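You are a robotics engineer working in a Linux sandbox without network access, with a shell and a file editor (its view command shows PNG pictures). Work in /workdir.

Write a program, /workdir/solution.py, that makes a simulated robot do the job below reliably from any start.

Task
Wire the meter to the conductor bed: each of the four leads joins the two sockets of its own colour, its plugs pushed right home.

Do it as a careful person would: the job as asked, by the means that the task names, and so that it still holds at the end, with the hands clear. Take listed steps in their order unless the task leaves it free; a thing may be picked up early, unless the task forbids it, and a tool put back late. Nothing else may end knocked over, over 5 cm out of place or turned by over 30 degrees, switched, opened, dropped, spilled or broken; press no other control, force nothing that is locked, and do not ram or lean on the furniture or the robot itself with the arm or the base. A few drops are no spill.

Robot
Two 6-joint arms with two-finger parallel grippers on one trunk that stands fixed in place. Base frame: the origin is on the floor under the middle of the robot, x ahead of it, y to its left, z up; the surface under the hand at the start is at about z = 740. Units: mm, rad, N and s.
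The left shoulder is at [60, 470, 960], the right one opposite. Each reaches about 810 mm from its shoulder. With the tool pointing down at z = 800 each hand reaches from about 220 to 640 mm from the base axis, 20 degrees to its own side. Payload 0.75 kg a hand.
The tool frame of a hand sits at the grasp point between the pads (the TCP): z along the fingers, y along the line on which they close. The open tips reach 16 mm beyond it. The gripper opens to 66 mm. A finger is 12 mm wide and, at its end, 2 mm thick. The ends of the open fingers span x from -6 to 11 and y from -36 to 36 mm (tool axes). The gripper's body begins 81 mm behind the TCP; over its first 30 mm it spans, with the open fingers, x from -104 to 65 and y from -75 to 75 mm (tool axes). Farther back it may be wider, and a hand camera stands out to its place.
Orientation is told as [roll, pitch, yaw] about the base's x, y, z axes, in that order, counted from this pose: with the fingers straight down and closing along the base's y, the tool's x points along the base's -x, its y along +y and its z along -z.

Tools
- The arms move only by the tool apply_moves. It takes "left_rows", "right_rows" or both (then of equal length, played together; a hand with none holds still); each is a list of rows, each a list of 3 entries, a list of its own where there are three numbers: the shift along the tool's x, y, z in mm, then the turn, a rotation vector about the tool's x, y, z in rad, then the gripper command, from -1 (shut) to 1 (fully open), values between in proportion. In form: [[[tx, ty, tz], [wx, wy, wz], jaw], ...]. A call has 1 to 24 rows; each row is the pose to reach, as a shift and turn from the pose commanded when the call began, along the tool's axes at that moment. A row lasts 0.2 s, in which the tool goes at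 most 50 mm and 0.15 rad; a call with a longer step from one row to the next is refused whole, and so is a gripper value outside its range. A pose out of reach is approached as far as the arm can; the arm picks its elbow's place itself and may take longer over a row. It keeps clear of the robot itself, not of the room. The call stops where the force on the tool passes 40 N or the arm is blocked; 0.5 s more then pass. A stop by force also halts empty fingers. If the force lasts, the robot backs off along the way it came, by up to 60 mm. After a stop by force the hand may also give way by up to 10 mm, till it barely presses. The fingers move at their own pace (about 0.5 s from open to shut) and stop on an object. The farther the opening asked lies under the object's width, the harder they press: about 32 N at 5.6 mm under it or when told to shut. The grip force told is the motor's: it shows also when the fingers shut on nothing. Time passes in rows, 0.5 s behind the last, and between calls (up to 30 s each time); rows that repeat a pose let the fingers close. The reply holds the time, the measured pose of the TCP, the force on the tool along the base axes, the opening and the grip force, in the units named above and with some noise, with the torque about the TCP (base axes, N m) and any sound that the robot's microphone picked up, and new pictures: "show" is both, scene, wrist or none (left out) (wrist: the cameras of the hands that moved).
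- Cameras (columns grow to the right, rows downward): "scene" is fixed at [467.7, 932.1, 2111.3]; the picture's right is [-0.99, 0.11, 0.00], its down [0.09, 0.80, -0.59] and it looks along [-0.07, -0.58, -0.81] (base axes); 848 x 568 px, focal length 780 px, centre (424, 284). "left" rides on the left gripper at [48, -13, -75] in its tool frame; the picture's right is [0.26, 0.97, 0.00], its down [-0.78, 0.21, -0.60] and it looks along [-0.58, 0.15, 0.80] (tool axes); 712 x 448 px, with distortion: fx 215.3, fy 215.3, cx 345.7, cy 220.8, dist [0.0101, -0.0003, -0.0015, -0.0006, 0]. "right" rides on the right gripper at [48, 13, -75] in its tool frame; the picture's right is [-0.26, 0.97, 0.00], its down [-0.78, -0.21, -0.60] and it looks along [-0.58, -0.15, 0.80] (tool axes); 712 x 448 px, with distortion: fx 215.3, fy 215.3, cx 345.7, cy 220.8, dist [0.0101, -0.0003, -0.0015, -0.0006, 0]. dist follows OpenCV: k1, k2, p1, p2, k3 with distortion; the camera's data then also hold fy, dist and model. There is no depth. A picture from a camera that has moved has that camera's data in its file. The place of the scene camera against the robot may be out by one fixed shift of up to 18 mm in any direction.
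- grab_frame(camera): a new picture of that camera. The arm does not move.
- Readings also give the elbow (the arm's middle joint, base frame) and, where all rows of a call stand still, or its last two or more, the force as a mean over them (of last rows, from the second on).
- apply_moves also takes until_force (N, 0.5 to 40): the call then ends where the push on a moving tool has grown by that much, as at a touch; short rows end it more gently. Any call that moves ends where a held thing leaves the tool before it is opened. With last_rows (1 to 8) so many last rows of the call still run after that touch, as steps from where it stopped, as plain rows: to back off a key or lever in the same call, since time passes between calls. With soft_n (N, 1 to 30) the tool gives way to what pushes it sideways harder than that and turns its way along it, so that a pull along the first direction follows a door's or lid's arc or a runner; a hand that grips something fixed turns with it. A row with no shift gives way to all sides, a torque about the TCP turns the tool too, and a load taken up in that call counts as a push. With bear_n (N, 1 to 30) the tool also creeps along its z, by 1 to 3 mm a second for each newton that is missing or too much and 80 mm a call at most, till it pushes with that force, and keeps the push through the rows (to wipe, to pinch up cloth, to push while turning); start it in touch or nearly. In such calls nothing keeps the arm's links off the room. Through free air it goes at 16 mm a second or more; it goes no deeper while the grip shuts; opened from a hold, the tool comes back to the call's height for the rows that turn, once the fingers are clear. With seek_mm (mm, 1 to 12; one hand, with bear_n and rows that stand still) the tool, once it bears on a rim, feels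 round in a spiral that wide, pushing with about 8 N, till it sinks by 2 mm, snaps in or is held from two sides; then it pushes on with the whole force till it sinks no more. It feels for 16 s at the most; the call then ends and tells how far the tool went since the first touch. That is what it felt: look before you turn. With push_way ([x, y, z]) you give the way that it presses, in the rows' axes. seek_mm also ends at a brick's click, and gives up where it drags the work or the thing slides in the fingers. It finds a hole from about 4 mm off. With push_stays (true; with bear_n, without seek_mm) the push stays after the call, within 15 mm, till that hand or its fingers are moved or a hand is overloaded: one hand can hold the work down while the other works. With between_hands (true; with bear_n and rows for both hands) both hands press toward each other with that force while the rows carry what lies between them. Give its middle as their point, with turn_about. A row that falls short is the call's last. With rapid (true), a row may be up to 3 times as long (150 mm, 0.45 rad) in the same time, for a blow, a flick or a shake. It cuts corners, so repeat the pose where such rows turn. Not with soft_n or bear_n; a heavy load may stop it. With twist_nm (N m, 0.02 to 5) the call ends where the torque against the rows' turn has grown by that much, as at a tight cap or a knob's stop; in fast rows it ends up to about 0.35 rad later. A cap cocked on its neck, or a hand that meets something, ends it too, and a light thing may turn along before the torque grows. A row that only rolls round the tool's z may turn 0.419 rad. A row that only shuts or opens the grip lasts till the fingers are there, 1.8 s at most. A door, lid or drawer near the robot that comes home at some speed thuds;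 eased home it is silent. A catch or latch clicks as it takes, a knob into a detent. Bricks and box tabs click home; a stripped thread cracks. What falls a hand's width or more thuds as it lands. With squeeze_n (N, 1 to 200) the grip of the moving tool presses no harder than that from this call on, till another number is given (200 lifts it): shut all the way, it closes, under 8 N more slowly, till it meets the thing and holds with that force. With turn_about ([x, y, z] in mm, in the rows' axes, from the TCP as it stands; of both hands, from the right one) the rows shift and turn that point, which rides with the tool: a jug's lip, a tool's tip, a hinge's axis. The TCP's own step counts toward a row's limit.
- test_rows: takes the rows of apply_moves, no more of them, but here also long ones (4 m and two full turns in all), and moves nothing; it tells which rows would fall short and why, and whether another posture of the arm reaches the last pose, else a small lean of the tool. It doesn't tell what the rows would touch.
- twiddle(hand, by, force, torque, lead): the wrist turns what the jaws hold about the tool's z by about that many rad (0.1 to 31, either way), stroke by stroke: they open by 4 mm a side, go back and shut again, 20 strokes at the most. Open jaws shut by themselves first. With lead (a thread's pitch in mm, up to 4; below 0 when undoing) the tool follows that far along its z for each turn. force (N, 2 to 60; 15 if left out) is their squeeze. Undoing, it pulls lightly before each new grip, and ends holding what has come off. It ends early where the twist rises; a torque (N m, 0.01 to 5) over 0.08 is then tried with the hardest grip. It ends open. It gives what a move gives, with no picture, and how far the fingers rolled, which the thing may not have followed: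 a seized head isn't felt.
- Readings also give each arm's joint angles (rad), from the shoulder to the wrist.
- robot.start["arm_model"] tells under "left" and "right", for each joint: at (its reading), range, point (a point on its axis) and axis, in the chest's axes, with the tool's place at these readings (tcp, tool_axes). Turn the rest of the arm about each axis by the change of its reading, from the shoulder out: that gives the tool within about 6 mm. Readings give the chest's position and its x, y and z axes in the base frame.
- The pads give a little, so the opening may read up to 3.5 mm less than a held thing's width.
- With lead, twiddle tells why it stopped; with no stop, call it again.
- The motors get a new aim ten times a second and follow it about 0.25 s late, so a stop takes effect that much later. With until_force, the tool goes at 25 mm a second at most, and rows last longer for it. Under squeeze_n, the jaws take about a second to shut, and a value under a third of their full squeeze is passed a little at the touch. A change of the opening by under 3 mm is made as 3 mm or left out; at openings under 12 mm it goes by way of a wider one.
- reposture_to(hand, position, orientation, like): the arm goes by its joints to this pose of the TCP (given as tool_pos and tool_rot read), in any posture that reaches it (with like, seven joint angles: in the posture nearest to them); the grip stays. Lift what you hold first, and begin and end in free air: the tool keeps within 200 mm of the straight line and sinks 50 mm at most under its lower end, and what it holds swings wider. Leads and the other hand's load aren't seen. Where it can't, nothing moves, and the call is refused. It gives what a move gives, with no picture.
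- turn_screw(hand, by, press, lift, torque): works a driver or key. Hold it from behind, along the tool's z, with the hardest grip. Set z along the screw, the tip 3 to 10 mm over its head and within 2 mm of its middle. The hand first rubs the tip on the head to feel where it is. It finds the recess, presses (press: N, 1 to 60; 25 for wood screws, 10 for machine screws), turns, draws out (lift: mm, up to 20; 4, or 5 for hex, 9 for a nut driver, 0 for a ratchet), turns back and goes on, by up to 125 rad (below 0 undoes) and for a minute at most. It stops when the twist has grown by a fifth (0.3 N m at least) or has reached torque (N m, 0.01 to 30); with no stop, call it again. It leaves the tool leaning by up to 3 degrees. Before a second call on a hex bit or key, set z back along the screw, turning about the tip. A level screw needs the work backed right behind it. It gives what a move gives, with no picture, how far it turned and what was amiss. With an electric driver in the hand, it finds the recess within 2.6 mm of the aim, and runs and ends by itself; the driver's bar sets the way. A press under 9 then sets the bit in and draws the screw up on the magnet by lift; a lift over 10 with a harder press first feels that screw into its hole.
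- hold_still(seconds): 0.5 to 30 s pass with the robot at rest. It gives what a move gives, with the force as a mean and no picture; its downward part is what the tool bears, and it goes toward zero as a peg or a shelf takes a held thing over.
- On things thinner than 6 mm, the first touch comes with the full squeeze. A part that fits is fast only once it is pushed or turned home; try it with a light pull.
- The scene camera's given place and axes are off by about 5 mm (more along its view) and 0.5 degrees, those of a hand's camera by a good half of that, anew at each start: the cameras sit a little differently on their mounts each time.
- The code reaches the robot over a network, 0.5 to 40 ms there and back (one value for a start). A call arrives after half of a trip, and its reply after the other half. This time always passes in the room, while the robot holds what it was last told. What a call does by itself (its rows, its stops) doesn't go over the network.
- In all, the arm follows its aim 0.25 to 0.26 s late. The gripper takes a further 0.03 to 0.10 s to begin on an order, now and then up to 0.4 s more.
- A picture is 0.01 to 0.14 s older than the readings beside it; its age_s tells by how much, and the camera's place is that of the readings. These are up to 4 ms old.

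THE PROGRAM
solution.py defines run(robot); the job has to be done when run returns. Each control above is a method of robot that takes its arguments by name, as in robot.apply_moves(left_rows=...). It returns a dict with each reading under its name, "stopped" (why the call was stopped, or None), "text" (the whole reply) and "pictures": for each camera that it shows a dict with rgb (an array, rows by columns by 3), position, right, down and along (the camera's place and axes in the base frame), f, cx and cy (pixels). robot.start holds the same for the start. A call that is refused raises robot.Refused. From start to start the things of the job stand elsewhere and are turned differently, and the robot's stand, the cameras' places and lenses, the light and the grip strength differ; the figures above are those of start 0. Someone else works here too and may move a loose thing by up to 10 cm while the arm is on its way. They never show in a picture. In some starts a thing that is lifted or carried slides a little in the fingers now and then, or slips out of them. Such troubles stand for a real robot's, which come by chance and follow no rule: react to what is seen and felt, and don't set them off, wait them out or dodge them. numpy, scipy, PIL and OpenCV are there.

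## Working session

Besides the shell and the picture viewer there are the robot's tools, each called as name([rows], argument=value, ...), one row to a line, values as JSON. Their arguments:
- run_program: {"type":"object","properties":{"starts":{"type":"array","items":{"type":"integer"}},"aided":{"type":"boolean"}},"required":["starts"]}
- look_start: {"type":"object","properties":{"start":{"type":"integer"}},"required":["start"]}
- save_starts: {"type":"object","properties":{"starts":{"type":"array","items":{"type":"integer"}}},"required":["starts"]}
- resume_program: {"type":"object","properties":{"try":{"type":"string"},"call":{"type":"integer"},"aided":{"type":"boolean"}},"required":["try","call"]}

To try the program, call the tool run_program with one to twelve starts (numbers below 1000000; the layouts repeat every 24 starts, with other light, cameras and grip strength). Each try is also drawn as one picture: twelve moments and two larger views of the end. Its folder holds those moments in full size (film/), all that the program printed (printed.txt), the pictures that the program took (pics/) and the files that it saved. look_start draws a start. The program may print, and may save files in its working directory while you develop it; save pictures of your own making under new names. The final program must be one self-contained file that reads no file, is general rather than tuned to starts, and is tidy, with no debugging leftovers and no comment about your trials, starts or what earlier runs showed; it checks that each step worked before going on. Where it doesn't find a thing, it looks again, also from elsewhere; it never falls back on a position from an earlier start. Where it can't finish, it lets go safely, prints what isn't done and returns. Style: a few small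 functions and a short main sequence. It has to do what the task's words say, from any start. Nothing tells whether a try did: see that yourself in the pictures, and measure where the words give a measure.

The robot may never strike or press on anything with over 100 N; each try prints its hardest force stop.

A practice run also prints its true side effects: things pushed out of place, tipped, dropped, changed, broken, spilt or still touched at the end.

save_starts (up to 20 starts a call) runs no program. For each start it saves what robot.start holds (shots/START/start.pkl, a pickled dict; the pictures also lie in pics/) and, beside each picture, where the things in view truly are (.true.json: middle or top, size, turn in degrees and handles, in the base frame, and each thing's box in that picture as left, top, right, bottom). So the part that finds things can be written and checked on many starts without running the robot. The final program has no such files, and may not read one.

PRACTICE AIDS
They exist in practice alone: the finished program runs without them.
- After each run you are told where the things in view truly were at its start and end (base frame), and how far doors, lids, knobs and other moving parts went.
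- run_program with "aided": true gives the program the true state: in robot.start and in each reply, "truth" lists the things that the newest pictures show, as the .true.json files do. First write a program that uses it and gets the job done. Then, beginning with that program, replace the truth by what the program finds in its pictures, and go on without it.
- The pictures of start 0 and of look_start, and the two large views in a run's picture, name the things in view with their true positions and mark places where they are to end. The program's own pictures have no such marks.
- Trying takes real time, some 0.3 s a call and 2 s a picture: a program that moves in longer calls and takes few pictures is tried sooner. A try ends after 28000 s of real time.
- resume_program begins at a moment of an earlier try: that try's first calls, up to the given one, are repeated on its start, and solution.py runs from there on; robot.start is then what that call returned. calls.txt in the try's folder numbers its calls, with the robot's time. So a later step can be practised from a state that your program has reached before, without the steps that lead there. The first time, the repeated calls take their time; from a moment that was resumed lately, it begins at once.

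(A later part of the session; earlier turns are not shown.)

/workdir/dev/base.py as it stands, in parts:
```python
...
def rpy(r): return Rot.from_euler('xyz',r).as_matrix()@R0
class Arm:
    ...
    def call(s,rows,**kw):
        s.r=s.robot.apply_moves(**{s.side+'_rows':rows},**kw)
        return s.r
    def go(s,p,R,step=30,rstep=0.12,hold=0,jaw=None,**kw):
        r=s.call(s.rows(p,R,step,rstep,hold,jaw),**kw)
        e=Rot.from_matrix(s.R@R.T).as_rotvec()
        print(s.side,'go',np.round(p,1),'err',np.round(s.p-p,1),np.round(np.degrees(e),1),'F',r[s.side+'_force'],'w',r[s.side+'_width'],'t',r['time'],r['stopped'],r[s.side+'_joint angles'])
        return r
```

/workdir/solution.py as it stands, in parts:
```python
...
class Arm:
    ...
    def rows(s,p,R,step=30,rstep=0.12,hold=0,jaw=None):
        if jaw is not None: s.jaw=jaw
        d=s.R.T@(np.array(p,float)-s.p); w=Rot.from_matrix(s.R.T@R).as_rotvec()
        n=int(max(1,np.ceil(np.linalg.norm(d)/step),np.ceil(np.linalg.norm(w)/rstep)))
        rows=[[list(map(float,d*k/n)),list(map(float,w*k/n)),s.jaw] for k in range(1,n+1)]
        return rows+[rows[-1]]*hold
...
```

run_program(starts=[0], aided=true)

```text
start 0: the program ran to its end; ended at 19 s after 13 calls; force stops 0; side effects: none; picture: runs/004_start0/film.png
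truly, at the start (base frame, mm): blue meter lead middle [406.0, 169.0, 743.0]; blue banana plug middle [389.0, 11.0, 746.0], turned 97.0 degrees; blue banana plug middle [443.0, 14.0, 746.0], turned 143.0 degrees; red meter lead middle [227.0, 230.0, 743.0]; red banana plug middle [222.0, 70.0, 746.0], turned 69.0 degrees; red banana plug middle [276.0, 78.0, 746.0], turned 88.0 degrees; black meter lead middle [337.0, -324.0, 744.0]; black banana plug middle [412.0, -182.0, 746.0], turned 54.0 degrees; black banana plug middle [453.0, -215.0, 746.0], turned -171.0 degrees; yellow meter lead middle [335.0, -230.0, 744.0]; yellow banana plug middle [249.0, -94.0, 746.0], turned -153.0 degrees; yellow banana plug middle [300.0, -77.0, 746.0], turned -158.0 degrees
truly, at the end (base frame, mm): blue meter lead middle [406.0, 169.0, 743.0]; blue banana plug middle [389.0, 11.0, 746.0], turned 97.0 degrees; blue banana plug middle [443.0, 14.0, 746.0], turned 143.0 degrees; red meter lead middle [227.0, 230.0, 743.0]; red banana plug middle [276.0, 78.0, 746.0], turned 88.0 degrees; black meter lead middle [337.0, -324.0, 744.0]; black banana plug middle [412.0, -182.0, 746.0], turned 54.0 degrees; black banana plug middle [453.0, -215.0, 746.0], turned -171.0 degrees; yellow meter lead middle [335.0, -230.0, 744.0]; yellow banana plug middle [249.0, -94.0, 746.0], turned -153.0 degrees; yellow banana plug middle [300.0, -77.0, 746.0], turned -158.0 degrees
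ch, approached as far as the arm can: row 1 (row 1: joint 2 at its end (1 is at the shoulder); short by 15.0 mm and 0.087 rad)
right_tool_pos: [328.4, -349.7, 997.5]
right_tool_rot: [0.005, 0.005, -0.002]
right_force: [2.8, 2.4, -0.4]
right_ft_torque: [-0.12, 0.04, 0.03]
right_width: 66.0
right_grasp_force: 0.1
right_joint angles: [0.415, -0.187, 0.0, 1.988, 0.007, 1.344, 0.415]
right_elbow: [63.0, -469.1, 1266.0]
left joints allow a turn about the tool's z of: [2.967, -2.967]
chest position: [0.2, 0.1, 960.1]
chest axes: [[1.0, 0.0, 0.0], [0.0, 1.0, 0.0], [0.0, 0.0, 1.0]]
[{'name': 'blue meter lead', 'centre': [406.0, 169.0, 743.0], 'corners': [[387.0, 45.0, 746.0], [441.0, 48.0, 746.0], [414.0, 277.0, 742.0], [377.0, 265.0, 742.0]], 'top_z': 746.0}, {'name': 'blue banana plug', 'centre': [389.0, 11.0, 746.0], 'size': [13.0, 13.0, 48.0], 'yaw': 97.0, 'tilt': 90, 'foot_top_z': [740.0, 753.0]}, {'name': 'blue banana plug', 'centre': [443.0, 14.0, 746.0], 'size': [13.0, 13.0, 48.0], 'yaw': 143.0, 'tilt': 90, 'foot_top_z': [740.0, 753.0]}, {'name': 'red meter lead', 'centre': [227.0, 230.0, 743.0], 'corners': [[218.0, 104.0, 746.0], [271.0, 111.0, 746.0], [234.0, 333.0, 742.0], [195.0, 331.0, 742.0]], 'top_z': 746.0}, {'name': 'red banana plug', 'centre': [222.0, 70.0, 746.0], 'size': [13.0, 13.0, 48.0], 'yaw': 69.0, 'tilt': 90, 'foot_top_z': [740.0, 753.0]}, {'name': 'red banana plug', 'centre': [276.0, 78.0, 746.0], 'size': [13.0, 13.0, 48.0], 'yaw': 88.0, 'tilt': 90, 'foot_top_z': [740.0, 753.0]}, {'name': 'black meter lead', 'centre': [337.0, -324.0, 744.0], 'corners': [[286.0, -419.0, 742.0], [432.0, -242.0, 746.0], [392.0, -210.0, 747.0], [261.0, -394.0, 742.0]], 'top_z': 747.0}, {'name': 'black banana plug', 'centre': [412.0, -182.0, 746.0], 'size': [13.0, 13.0, 48.0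], 'yaw': 54.0, 'tilt': 89, 'foot_top_z': [740.0, 753.0]}, {'name': 'black banana plug', 'centre': [453.0, -215.0, 746.0], 'size': [13.0, 13.0, 48.0], 'yaw': -171.0, 'tilt': 90, 'foot_top_z': [740.0, 753.0]}, {'name': 'yellow meter lead', 'centre': [335.0, -230.0, 744.0], 'corners': [[360.0, -329.0, 745.0], [393.0, -311.0, 747.0], [313.0, -108.0, 746.0], [262.0, -126.0, 746.0]], 'top_z': 747.0}, {'name': 'yellow banana plug', 'centre': [249.0, -94.0, 746.0], 'size': [13.0, 13.0, 48.0], 'yaw': -153.0, 'tilt': 90, 'foot_top_z': [740.0, 753.0]}, {'name': 'yellow banana plug', 'centre': [300.0, -77.0, 746.0], 'size': [13.0, 13.0, 48.0], 'yaw': -158.0, 'tilt': 90, 'foot_top_z': [740.0, 753.0]}]
```

```bash
cd /workdir/runs/004_start0; ls . pics film; head -c 3500 printed.txt; cat calls.txt | cut -c1-200
```

```text
.:
calls.txt
film
film.png
log.pkl
pics
printed.txt
solution.py

film:
00_0s.png
01_0s.png
02_6s.png
03_6s.png
04_6s.png
05_12s.png
06_12s.png
07_18s.png
08_18s.png
09_18s.png
10_19s.png
11_19s.png

pics:
000_left.json
000_left.png
000_right.json
000_right.png
000_scene.json
000_scene.png
002_left.json
002_left.png
003_left.json
003_left.png
004_left.json
004_left.png
006_left.json
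006_left.png
007_left.json
007_left.png
008_left.json
008_left.png
009_left.json
009_left.png
011_left.json
011_left.png
012_left.json
012_left.png
013_left.json
013_left.png
015_left.json
015_left.png
016_left.json
016_left.png
[{'name': 'blue meter lead', 'centre': [406.0, 169.0, 743.0], 'corners': [[387.0, 45.0, 746.0], [441.0, 48.0, 746.0], [414.0, 277.0, 742.0], [377.0, 265.0, 742.0]], 'top_z': 746.0}, {'name': 'blue banana plug', 'centre': [389.0, 11.0, 746.0], 'size': [13.0, 13.0, 48.0], 'yaw': 97.0, 'tilt': 90, 'foot_top_z': [740.0, 753.0]}, {'name': 'blue banana plug', 'centre': [443.0, 14.0, 746.0], 'size': [13.0, 13.0, 48.0], 'yaw': 143.0, 'tilt': 90, 'foot_top_z': [740.0, 753.0]}, {'name': 'red meter lead', 'centre': [227.0, 230.0, 743.0], 'corners': [[218.0, 104.0, 746.0], [271.0, 111.0, 746.0], [234.0, 333.0, 742.0], [195.0, 331.0, 742.0]], 'top_z': 746.0}, {'name': 'red banana plug', 'centre': [222.0, 70.0, 746.0], 'size': [13.0, 13.0, 48.0], 'yaw': 69.0, 'tilt': 90, 'foot_top_z': [740.0, 753.0]}, {'name': 'red banana plug', 'centre': [276.0, 78.0, 746.0], 'size': [13.0, 13.0, 48.0], 'yaw': 88.0, 'tilt': 90, 'foot_top_z': [740.0, 753.0]}, {'name': 'black meter lead', 'centre': [337.0, -324.0, 744.0], 'corners': [[286.0, -419.0, 742.0], [432.0, -242.0, 746.0], [392.0, -210.0, 747.0], [261.0, -394.0, 742.0]], 'top_z': 747.0}, {'name': 'black banana plug', 'centre': [412.0, -182.0, 746.0], 'size': [13.0, 13.0, 48.0], 'yaw': 54.0, 'tilt': 89, 'foot_top_z': [740.0, 753.0]}, {'name': 'black banana plug', 'centre': [453.0, -215.0, 746.0], 'size': [13.0, 13.0, 48.0], 'yaw': -171.0, 'tilt': 90, 'foot_top_z': [740.0, 753.0]}, {'name': 'yellow meter lead', 'centre': [335.0, -230.0, 744.0], 'corners': [[360.0, -329.0, 745.0], [393.0, -311.0, 747.0], [313.0, -108.0, 746.0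], [262.0, -126.0, 746.0]], 'top_z': 747.0}, {'name': 'yellow banana plug', 'centre': [249.0, -94.0, 746.0], 'size': [13.0, 13.0, 48.0], 'yaw': -153.0, 'tilt': 90, 'foot_top_z': [740.0, 753.0]}, {'name': 'yellow banana plug', 'centre': [300.0, -77.0, 746.0], 'size': [13.0, 13.0, 48.0], 'yaw': -158.0, 'tilt': 90, 'foot_top_z': [740.0, 753.0]}]
right go [ 330 -350 1000] err [-0.8  0.7 -2.5] [ 0.1  0.4 -0.1] F [8.0, 2.8, 3.4] w 66.0 t 2.2 None [0.417, -0.182, 0.0, 1.983, 0.005, 1.347, 0.419]
left go [330 100 930] err [-0.4  2.5  1.9] [ 0.3  0.3 -0. ] F [-6.0, 8.9, -0.4] w 66.0 t 3.5 None [0.937, 0.389, 0.0, 1.463, 0.002, 1.297, 0.937]
left go [380  60 860] err [ 0.1 -3.7 -0.1] [0.  0.  0.1] F [-7.4, 10.4, 0.7] w 66.0 t 4.9 None [0.913, 0.695, 0.0, 1.192, 0.002, 1.257, 0.913]
left go [400  60 830] err [ 0.4  1.6 -8.9] [0.6 0.6 0.5] F [5.5, -11.1, -3.8] w 66.0 t 6.4 None [1.03, 0.651, 0.0, 1.504, -0.59, 0.824, 1.407]
left go [440  60 800] err [-1.2  0.3 11.9] [-0.6 -0.7 -0.3] F [-5.9, 8.9, 3.7] w 66.0 t 7.3 None [0.967, 0.716, 0.0, 1.422, -0.6, 0.778, 1.351]
left go [440  60 800] err [ 1.6 -2.4 -1.4] [-0.3 -0.3 -0.1] F [-11.0, 12.8, 0.7] w 66.0 t 8.9 None [0.824, 0.927, 0.0, 0.965, 0.0, 1.243, 0.822]
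left go [440 260 800] err [-2.1  0.5 -9. ] [ 0.2  0.9 -0.2] F [10.8, -7.1, -5.4] w 66.0 t 10.8 None [0.504, 0.546, 0.0, 1.73, 0.007, 0.881, 0.494]
left go [440 260 800] err [1.9 0.  1.3] [-0.   0.3  0.7] F [7.6, -5.9, -6.9] w 66.0 t 12.3 None [0.634, 0.4, 0.0, 2.077, -0.857, 0.387, 1.405]
left go [389  11 820] err [-1.1  0.2  6.1] [-0.2 -1.3 -0.6] F [-9.1, 13.2, 0.8] w 66.0 t 15.7 None [0.956, 0.89, 0.0, 0.939, -0.017, 1.295, -0.548]
left go [389  11 780] err [-3.9 -0.1  0.7] [ 0.6  0.  -0.3] F [-8.2, 12.4, 3.4] w 66.0 t 16.6 None [0.956, 0.974, 0.0, 0.934, -0.005, 1.244, -0.548]
left go [ 389 -150  850] err [  2.5 116.8 -48.6] [ -0.2  -0.  -61.1] F [-7.3, 13.9, 1.9] w 66.0 t 17.9 None [0.988, 1.222, 1 2.2 s apply_moves
2 3.5 s apply_moves
3 4.9 s apply_moves
4 6.4 s apply_moves
5 7.3 s apply_moves
6 8.9 s apply_moves
7 10.8 s apply_moves
8 12.3 s apply_moves
9 15.7 s apply_moves
10 16.6 s apply_moves
11 17.9 s apply_moves
12 18.6 s apply_moves
13 19.4 s apply_moves
```

```bash
cd /workdir; cat > dev/grid.py <<'E'
import sys,cv2,numpy as np
def grid(files,out,cols=2,scale=1.0,crop=None):
    ims=[]
    for f in files:
        im=cv2.imread(f) if isinstance(f,str) else f
        if crop: im=im[crop[1]:crop[3],crop[0]:crop[2]]
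        im=cv2.resize(im,None,fx=scale,fy=scale,interpolation=cv2.INTER_CUBIC if scale>1 else cv2.INTER_AREA)
        if isinstance(f,str): cv2.putText(im,f.split('/')[-1][:-4],(5,18),0,0.6,(255,0,255),2)
        ims.append(im)
    h=max(i.shape[0] for i in ims);w=max(i.shape[1] for i in ims)
    ims=[cv2.copyMakeBorder(i,0,h-i.shape[0],0,w-i.shape[1],0) for i in ims]
    while len(ims)%cols: ims.append(np.zeros_like(ims[0]))
    cv2.imwrite(out,np.vstack([np.hstack(ims[i:i+cols]) for i in range(0,len(ims),cols)]))
if __name__=='__main__':
    crop=None if sys.argv[4]=='-' else list(map(int,sys.argv[4].split(',')))
    grid(sys.argv[5:],sys.argv[1],int(sys.argv[2]),float(sys.argv[3]),crop)
E
R=runs/004_start0; grep "^left go" $R/printed.txt | tail -3; python3 dev/grid.py view/a.png 2 1 - $R/pics/00[2346789]_left.png $R/pics/01[12]_left.png
```

```text
left go [ 389 -150  850] err [  2.5 116.8 -48.6] [ -0.2  -0.  -61.1] F [-7.3, 13.9, 1.9] w 66.0 t 17.9 None [0.988, 1.222, 0.0, 0.367, 0.002, 1.552, -0.08]
left go [ 440 -200  800] err [-48.5 165.8   2.1] [ -0.3  -0.1 -60.7] F [-7.4, 12.1, 1.9] w 66.0 t 18.6 None [0.988, 1.237, 0.0, 0.333, 0.003, 1.569, -0.072]
left go [ 440 -200  800] err [-49.6 164.1  -6.6] [ 14.5  25.7 -57.9] F [7.6, -9.5, -1.0] w 66.0 t 19.4 None [0.991, 1.237, 0.0, 0.361, 0.002, 1.536, -0.04]
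```

View /workdir/view/a.png

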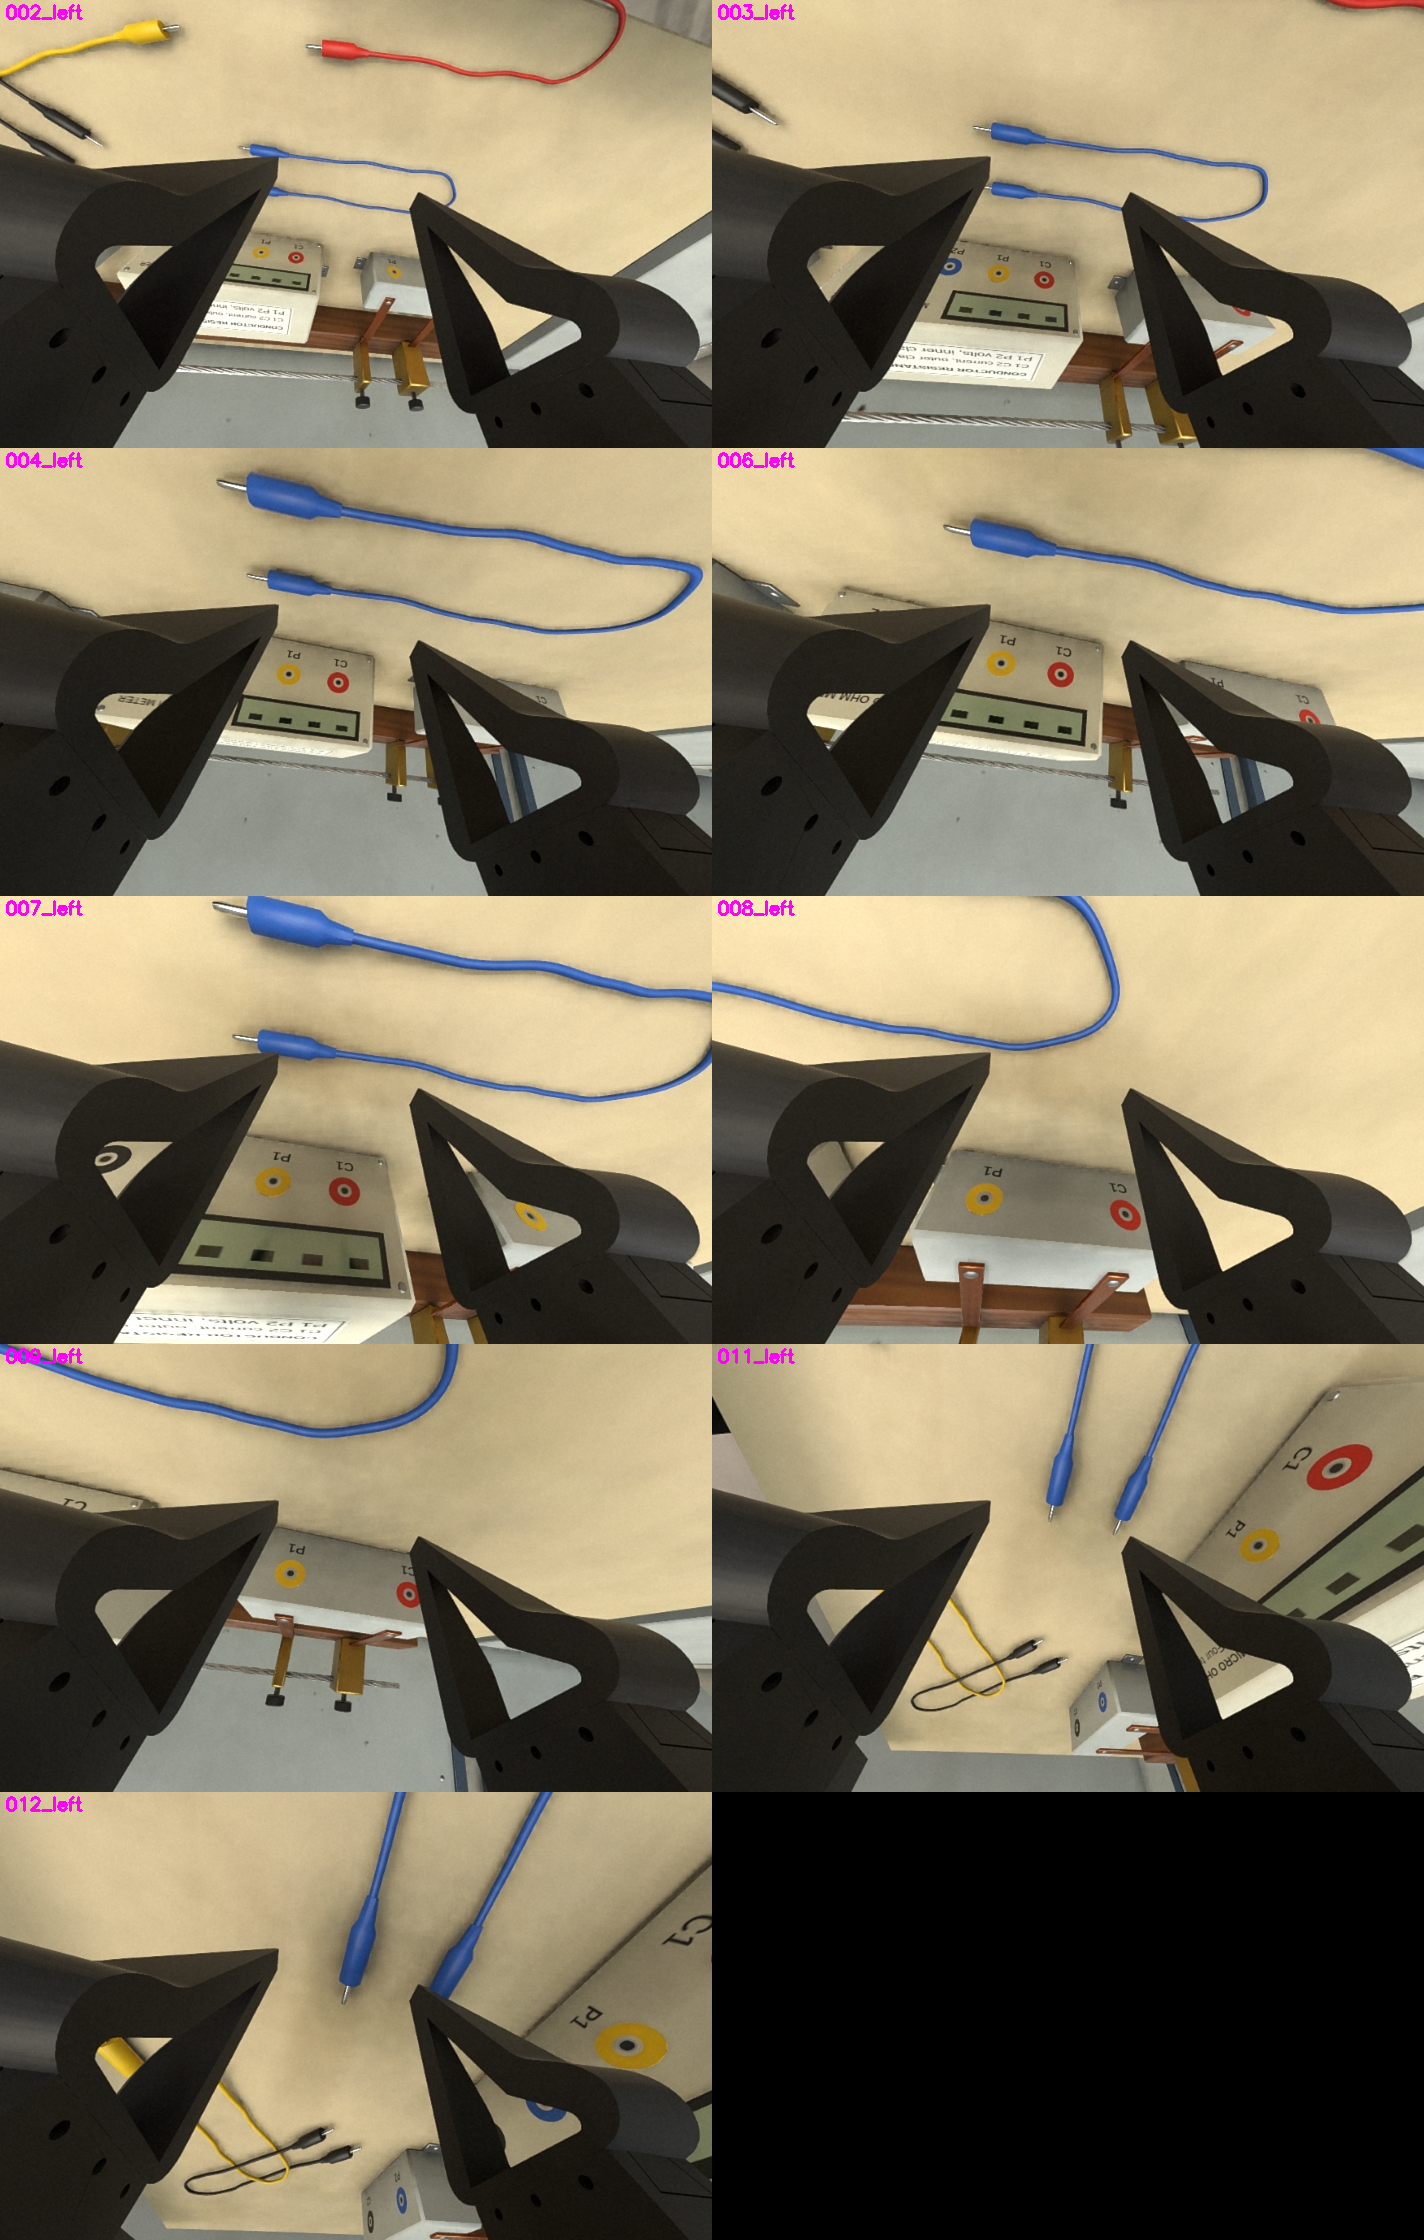

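```bash
cd /workdir; cat dev/base.py > solution.py; cat >> solution.py <<'E'
def run(robot):
    L=Arm(robot,'left');Rr=Arm(robot,'right')
    log=[]
    def T(r):
        log.append(r)
        for t in r.get('truth',[]):
            if t['name']=='blue banana plug': print('   ',t)
    Rr.go([330,-200,900],rpy([0,0,1.2]))
    yaw=np.arctan2(11-45,389-387)
    R=rpy([0,0,yaw])
    L.go([389,13,850],R,jaw=0.0)
    T(L.go([389,13,800],R,show='wrist'))
    T(L.go([389,13,780],R,show='wrist'))
    T(L.go([389,13,770],R,show='wrist'))
    for k in range(6):
        T(L.call([[[0,0,3],[0,0,0],0.0]],show='none'))
        print(L.p,L.r['left_tool_rot'],L.r['left_force'],L.r['stopped'])
    T(L.call([[[0,0,0],[0,0,0],0.0]],show='wrist'))
    T(L.call([[[0,0,0],[0,0,0],-1.0]]*3,show='wrist'))
    print(L.r['text'])
    L.jaw=-1
    T(L.go([389,13,800],R,show='wrist'))
    T(L.go([400,60,800],rpy([0,0,0]),show='wrist'))
    T(L.go([440,60,785],rpy([0,0,0]),show='both'))
    T(L.go([455,60,785],rpy([0,0,0]),show='wrist'))
    Rr.go([400,-80,830],rpy([0,0,1.2]),show='wrist')
    pickle.dump(log,open('log.pkl','wb'))
E
```

```text
(no output)
```

run_program(starts=[0], aided=true)

```text
start 0: the program ran to its end; ended at 22 s after 18 calls; force stops 0; side effects: ohm blue lead a is still touched; picture: runs/005_start0/film.png
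truly, at the start (base frame, mm): blue meter lead middle [406.0, 169.0, 743.0]; blue banana plug middle [389.0, 11.0, 746.0], turned 97.0 degrees; blue banana plug middle [443.0, 14.0, 746.0], turned 143.0 degrees; red meter lead middle [227.0, 230.0, 743.0]; red banana plug middle [222.0, 70.0, 746.0], turned 69.0 degrees; red banana plug middle [276.0, 78.0, 746.0], turned 88.0 degrees; black meter lead middle [337.0, -324.0, 744.0]; black banana plug middle [412.0, -182.0, 746.0], turned 54.0 degrees; black banana plug middle [453.0, -215.0, 746.0], turned -171.0 degrees; yellow meter lead middle [335.0, -230.0, 744.0]; yellow banana plug middle [249.0, -94.0, 746.0], turned -153.0 degrees; yellow banana plug middle [300.0, -77.0, 746.0], turned -158.0 degrees
truly, at the end (base frame, mm): blue meter lead middle [363.0, 145.0, 748.0]; blue banana plug middle [457.0, 58.0, 778.0], turned 175.0 degrees; blue banana plug middle [444.0, 14.0, 746.0], turned 53.0 degrees; red meter lead middle [227.0, 230.0, 743.0]; red banana plug middle [276.0, 78.0, 746.0], turned 88.0 degrees; black meter lead middle [337.0, -324.0, 744.0]; black banana plug middle [412.0, -182.0, 746.0], turned 54.0 degrees; black banana plug middle [453.0, -215.0, 746.0], turned -171.0 degrees; yellow meter lead middle [335.0, -230.0, 744.0]; yellow banana plug middle [249.0, -94.0, 746.0], turned -153.0 degrees; yellow banana plug middle [300.0, -77.0, 746.0], turned -158.0 degrees
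, 0.96, 0.002, 1.183, -0.574]
left_elbow: [224.9, 237.0, 1071.1]
right_tool_pos: [329.2, -200.0, 895.4]
right_tool_rot: [0.005, 0.009, 1.201]
right_force: [4.1, 5.6, -1.5]
right_mean force: [3.87, 4.25, -1.67]
right_ft_torque: [-0.13, 0.07, -0.01]
right_width: 66.0
right_grasp_force: 0.1
right_joint angles: [0.785, 0.211, 0.0, 1.868, 0.002, 1.075, -0.415]
right_elbow: [146.1, -383.9, 1241.0]
left joints allow a turn about the tool's z of: [2.443, -3.491]
chest position: [-0.1, 0.2, 960.1]
chest axes: [[1.0, 0.0, 0.0003], [0.0, 1.0, -0.0002], [-0.0003, 0.0002, 1.0]]
left go [389  13 800] err [  0.4   7.7 -24.5] [1.3 0.8 0.6] F [5.7, -7.3, -6.2] w 11.4 t 15.5 None [0.939, 0.972, 0.0, 0.955, -0.002, 1.241, -0.562]
    {'name': 'blue banana plug', 'centre': [389.0, 19.0, 766.0], 'size': [13.0, 13.0, 48.0], 'yaw': 10.0, 'tilt': 90, 'foot_top_z': [760.0, 773.0]}
    {'name': 'blue banana plug', 'centre': [443.0, 14.0, 746.0], 'size': [13.0, 13.0, 48.0], 'yaw': 95.0, 'tilt': 90, 'foot_top_z': [740.0, 753.0]}
left go [400  60 800] err [-1.  -2.5  0.5] [-0.2  0.  -0.4] F [11.5, -13.7, -4.6] w 11.4 t 18.6 None [0.883, 0.817, 0.0, 1.173, 0.002, 1.15, 0.874]
    {'name': 'blue banana plug', 'centre': [401.0, 57.0, 792.0], 'size': [13.0, 13.0, 48.0], 'yaw': 169.0, 'tilt': 92, 'foot_top_z': [784.0, 799.0]}
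    {'name': 'blue banana plug', 'centre': [444.0, 14.0, 746.0], 'size': [13.0, 13.0, 48.0], 'yaw': 59.0, 'tilt': 90, 'foot_top_z': [740.0, 753.0]}
left go [440  60 785] err [ 3.9  2.  15.6] [-1.  -0.8  0.9] F [-11.0, 10.7, 1.2] w 11.4 t 19.6 None [0.815, 0.904, 0.0, 1.0, 0.002, 1.216, 0.829]
    {'name': 'blue banana plug', 'centre': [446.0, 61.0, 792.0], 'size': [13.0, 13.0, 48.0], 'yaw': 158.0, 'tilt': 93, 'foot_top_z': [784.0, 799.0]}
    {'name': 'blue banana plug', 'centre': [444.0, 14.0, 746.0], 'size': [13.0, 13.0, 48.0], 'yaw': 54.0, 'tilt': 90, 'foot_top_z': [740.0, 753.0]}
left go [455  60 785] err [-0.6 -1.4  1.5] [ 0.   0.1 -0.3] F [-11.4, 12.0, 2.2] w 11.4 t 20.3 None [0.806, 0.991, 0.0, 0.88, 0.003, 1.272, 0.799]
    {'name': 'blue banana plug', 'centre': [456.0, 58.0, 777.0], 'size': [13.0, 13.0, 48.0], 'yaw': 174.0, 'tilt': 92, 'foot_top_z': [770.0, 784.0]}
    {'name': 'blue banana plug', 'centre': [444.0, 14.0, 746.0], 'size': [13.0, 13.0, 48.0], 'yaw': 53.0, 'tilt': 90, 'foot_top_z': [740.0, 753.0]}
right go [400 -80 830] err [-3.4 -4.3 11.9] [ 0.4 -0.5 -0.2] F [-7.9, -10.0, -0.3] w 66.0 t 22.0 None [0.853, 0.67, 0.0, 1.299, -0.002, 1.162, -0.344]
```

```bash
cd /workdir; R=runs/005_start0; grep -v "443.0, 14" $R/printed.txt | head -36 | cut -c1-220; ls $R/pics | grep png | tr '\n' ' '; python3 dev/grid.py view/a.png 2 1 - $(ls $R/pics/*png | grep -v 000_ | grep -v scene | tail -n +2)
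```

```text
right go [ 330 -200  900] err [-1.   0.5 -5. ] [-0.6  0.7 -0.1] F [7.8, 7.4, -0.6] w 66.0 t 2.6 None [0.787, 0.215, 0.0, 1.862, 0.0, 1.08, -0.412]
left go [389  13 850] err [2.3 1.  2.9] [-0.1 -0.   0.6] F [-10.2, 14.7, 0.0] w 33.0 t 5.7 None [0.942, 0.873, 0.0, 0.88, 0.0, 1.388, -0.559]
left go [389  13 800] err [ 1.4 -2.9  4.7] [-0.1 -0.1 -0.2] F [1.7, -0.7, 3.5] w 33.0 t 6.6 None [0.948, 0.942, 0.0, 0.913, 0.0, 1.285, -0.569]
    {'name': 'blue banana plug', 'centre': [389.0, 11.0, 746.0], 'size': [13.0, 13.0, 48.0], 'yaw': 97.0, 'tilt': 90, 'foot_top_z': [740.0, 753.0]}
left go [389  13 780] err [-1.5 -0.5 -0.1] [-0.2 -0.1 -0.5] F [0.8, 0.8, 3.5] w 33.0 t 7.4 None [0.949, 0.963, 0.0, 0.958, 0.0, 1.218, -0.571]
    {'name': 'blue banana plug', 'centre': [389.0, 11.0, 746.0], 'size': [13.0, 13.0, 48.0], 'yaw': 97.0, 'tilt': 90, 'foot_top_z': [740.0, 753.0]}
left go [389  13 770] err [-2.1 -0.1 -1. ] [ 0.   0.  -0.1] F [-0.1, 0.3, 3.9] w 33.0 t 8.2 None [0.949, 0.981, 0.0, 0.962, 0.0, 1.199, -0.564]
    {'name': 'blue banana plug', 'centre': [389.0, 11.0, 746.0], 'size': [13.0, 13.0, 48.0], 'yaw': 97.0, 'tilt': 90, 'foot_top_z': [740.0, 753.0]}
    {'name': 'blue banana plug', 'centre': [389.0, 11.0, 746.0], 'size': [13.0, 13.0, 48.0], 'yaw': 97.0, 'tilt': 90, 'foot_top_z': [740.0, 753.0]}
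[386.7  13.4 764.7] [-0.002, 0.002, -1.513] [-3.1, 3.6, 4.3] None
    {'name': 'blue banana plug', 'centre': [389.0, 11.0, 746.0], 'size': [13.0, 13.0, 48.0], 'yaw': 97.0, 'tilt': 90, 'foot_top_z': [740.0, 753.0]}
[387.   12.8 761.9] [0.0, -0.002, -1.513] [-0.9, 1.0, 4.0] None
    {'name': 'blue banana plug', 'centre': [389.0, 11.0, 746.0], 'size': [13.0, 13.0, 48.0], 'yaw': 97.0, 'tilt': 90, 'foot_top_z': [740.0, 753.0]}
[386.7  13.4 758.6] [0.002, -0.002, -1.513] [0.8, -0.3, 3.0] None
    {'name': 'blue banana plug', 'centre': [389.0, 11.0, 746.0], 'size': [13.0, 13.0, 48.0], 'yaw': 97.0, 'tilt': 90, 'foot_top_z': [740.0, 753.0]}
[386.3  14.2 756.3] [-0.002, 0.002, -1.513] [-8.4, 10.9, 7.4] None
    {'name': 'blue banana plug', 'centre': [389.0, 11.0, 746.0], 'size': [13.0, 13.0, 48.0], 'yaw': 97.0, 'tilt': 90, 'foot_top_z': [740.0, 753.0]}
[386.5  14.1 756.2] [-0.002, 0.002, -1.517] [-10.5, 14.6, 10.4] None
    {'name': 'blue banana plug', 'centre': [389.0, 11.0, 746.0], 'size': [13.0, 13.0, 48.0], 'yaw': 97.0, 'tilt': 90, 'foot_top_z': [740.0, 753.0]}
[386.6  14.  756.2] [-0.001, 0.002, -1.52] [-11.3, 15.7, 13.6] None
    {'name': 'blue banana plug', 'centre': [389.0, 11.0, 746.0], 'size': [13.0, 13.0, 48.0], 'yaw': 97.0, 'tilt': 90, 'foot_top_z': [740.0, 753.0]}
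    {'name': 'blue banana plug', 'centre': [384.0, 10.0, 747.0], 'size': [13.0, 13.0, 48.0], 'yaw': 83.0, 'tilt': 91, 'foot_top_z': [740.0, 754.0]}
time: 14.6
left_tool_pos: [383.7, 11.8, 756.2]
left_tool_rot: [-0.005, 0.004, -1.527]
left_force: [-10.8, 14.9, 15.4]
left_mean force: [-11.21, 14.88, 14.87]
left_ft_torque: [-0.11, 0.02, -0.02]
left_width: 11.4
left_grasp_force: 31.9
left_joint angles: [0.955, 1.004, 0.0, 0.96, 0.002, 1.183, -0.574]
left_elbow: [224.9, 237.0, 1071.1]
right_tool_pos: [329.2, -200.0, 895.4]
right_tool_rot: [0.005, 0.009, 1.201]
right_force: [4.1, 5.6, -1.5]
right_mean force: [3.87, 4.25, -1.67]
000_left.png 000_right.png 000_scene.png 004_left.png 005_left.png 006_left.png 014_left.png 015_left.png 016_left.png 017_left.png 019_left.png 019_scene.png 020_left.png 021_right.png 
```

View /workdir/view/a.png

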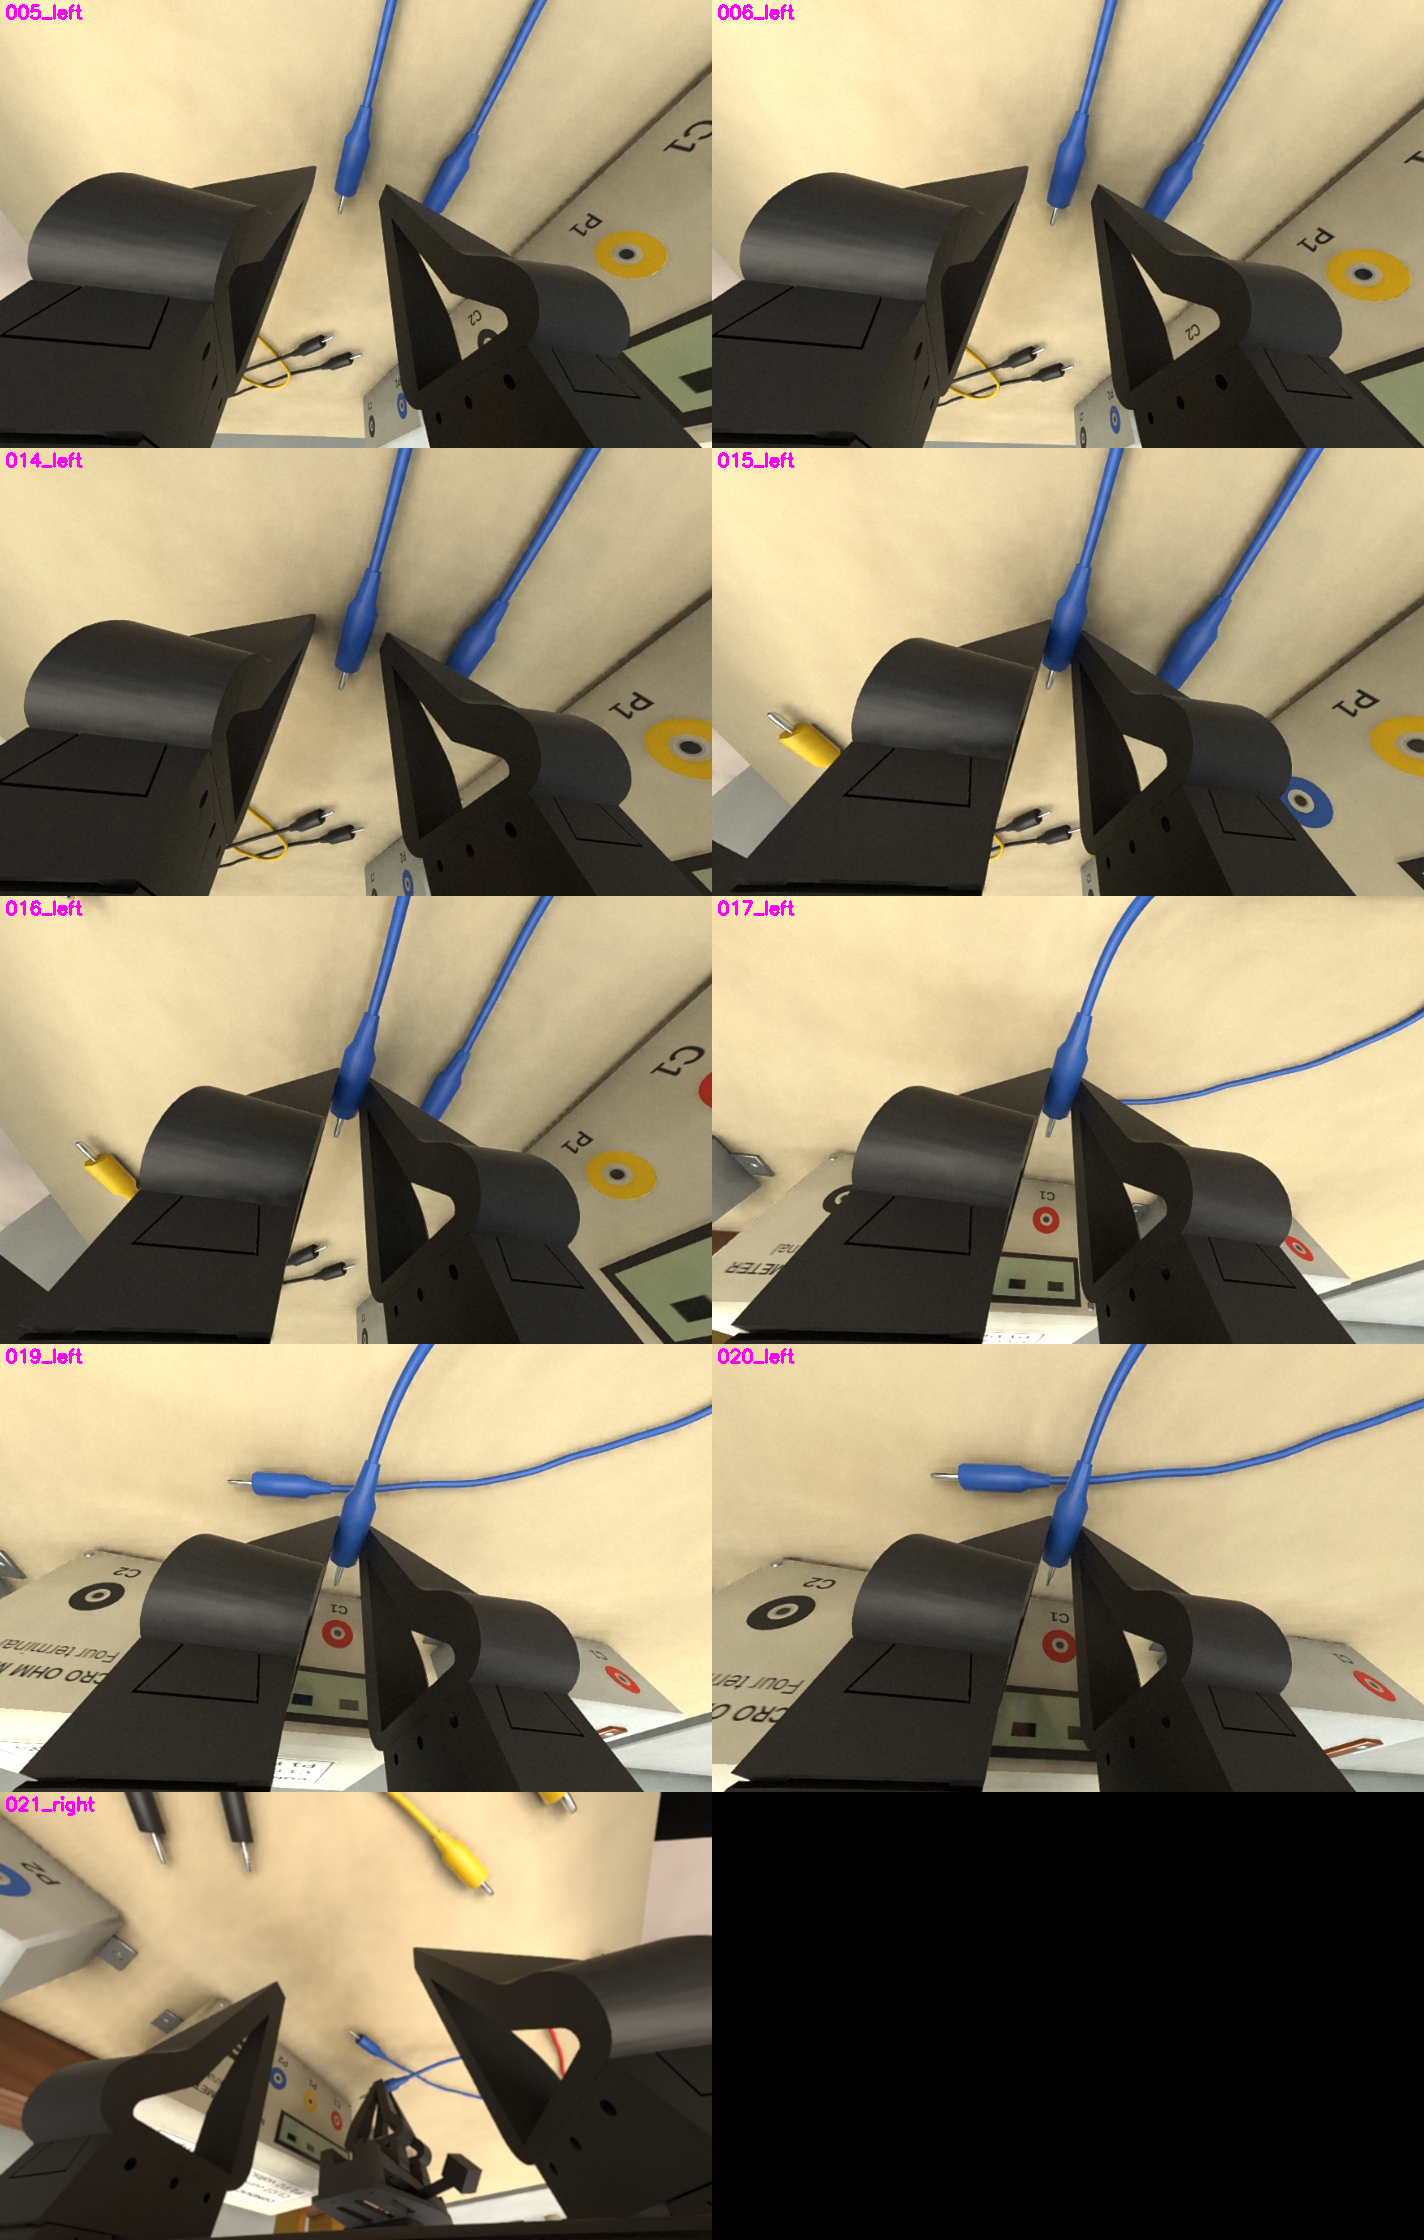

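```bash
cd /workdir; cat > dev/kin.py <<'E'
import numpy as np
from scipy.spatial.transform import Rotation as Rot
R0=np.diag([-1.,1,-1])
def rpy(r): return Rot.from_euler('xyz',r).as_matrix()@R0
def rv(w): return Rot.from_rotvec(w).as_matrix()
def lg(R): return Rot.from_matrix(R).as_rotvec()
IDX=[0,1,3,4,5,6]
class Kin:
    def __init__(s,start,side):
        m=start['arm_model'][side]
        s.q0=np.array(m['at'])[IDX]; s.pt=np.array(m['point'])[IDX]+[0,0,960.]
        s.ax=np.array(m['axis'])[IDX]; s.ax/=np.linalg.norm(s.ax,axis=1)[:,None]
        s.tcp=np.array(m['tcp'])+[0,0,960.]; s.R=Rot.from_matrix(np.array(m['tool_axes']).T).as_matrix()
        s.rng=np.array(m['range'])[IDX]
    def fk(s,q):
        R=np.eye(3);t=np.zeros(3);A=[];P=[]
        for i in range(6):
            A.append(R@s.ax[i]);P.append(R@s.pt[i]+t)
            Ri=rv(s.ax[i]*(q[i]-s.q0[i]))
            t=R@(s.pt[i]-Ri@s.pt[i])+t;R=R@Ri
        p=R@s.tcp+t
        A=np.array(A);J=np.vstack([np.cross(A,p-np.array(P)).T,A.T])
        return p,R@s.R,J
    def ik(s,p,R,q):
        q=np.array(q,float)
        for _ in range(40):
            pp,RR,J=s.fk(q)
            e=np.r_[p-pp,lg(R@RR.T)*200];J=J.copy();J[3:]*=200
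            dq=np.linalg.solve(J.T@J+1e-1*np.eye(6),J.T@e)
            q+=dq*min(1,0.3/max(1e-9,abs(dq).max()))
            if np.linalg.norm(e)<1e-3: break
        return q,np.linalg.norm(e)
E
cat dev/kin.py > solution.py; cat >> solution.py <<'E'
import pickle
def run(robot):
    side='left';K=Kin(robot.start,side);log=[]
    p=np.array([400,120,850.]);R=rpy([0,0,0])
    r=robot.reposture_to(hand=side,position=list(p),orientation=[0,0,0])
    print(r['text'])
    qc,_=K.ik(p,R,K.q0)
    def move(qn,hold=0,tag=''):
        nonlocal qc
        p0,Ra,_=K.fk(qc);rows=[]
        p1,Rb,_=K.fk(qn)
        n=int(max(1,np.ceil(np.linalg.norm(p1-p0)/30),np.ceil(np.linalg.norm(lg(Ra.T@Rb))/0.1)))
        for k in range(1,n+1):
            p1,Rb,_=K.fk(qc+(qn-qc)*k/n)
            rows.append([list(Ra.T@(p1-p0)),list(lg(Ra.T@Rb)),1.0])
        r=robot.apply_moves(left_rows=rows+[rows[-1]]*hold,show='none')
        qc=qn.copy();r.pop('pictures',None);log.append((tag,qc.copy(),r))
    q00=qc.copy()
    move(qc,3,'init')
    for j in range(6):
        st=[0.006,0.006,0.006,0.015,0.015,0.015][j]
        for k in list(range(1,9))+list(range(7,-9,-1))+list(range(-7,1)):
            q=q00.copy();q[j]+=k*st;move(q,0,'j%d'%j)
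    for s in (1,2,4):
        r=robot.hold_still(seconds=s);r.pop('pictures',None);log.append(('hold',qc.copy(),r))
    rng=np.random.default_rng(0)
    for k in range(60):
        pp=np.array([rng.uniform(300,430),rng.uniform(40,330),rng.uniform(800,900)])
        q,e=K.ik(pp,rpy([0,rng.uniform(-.3,.1),rng.uniform(-1.5,0.3)]),q00)
        move(q,0,'big')
        move(q+rng.normal(size=6)*[.02,.02,.02,.04,.04,.04],0,'small')
    move(q00,3,'end')
    pickle.dump(log,open('log.pkl','wb'))
E
```

```text
(no output)
```

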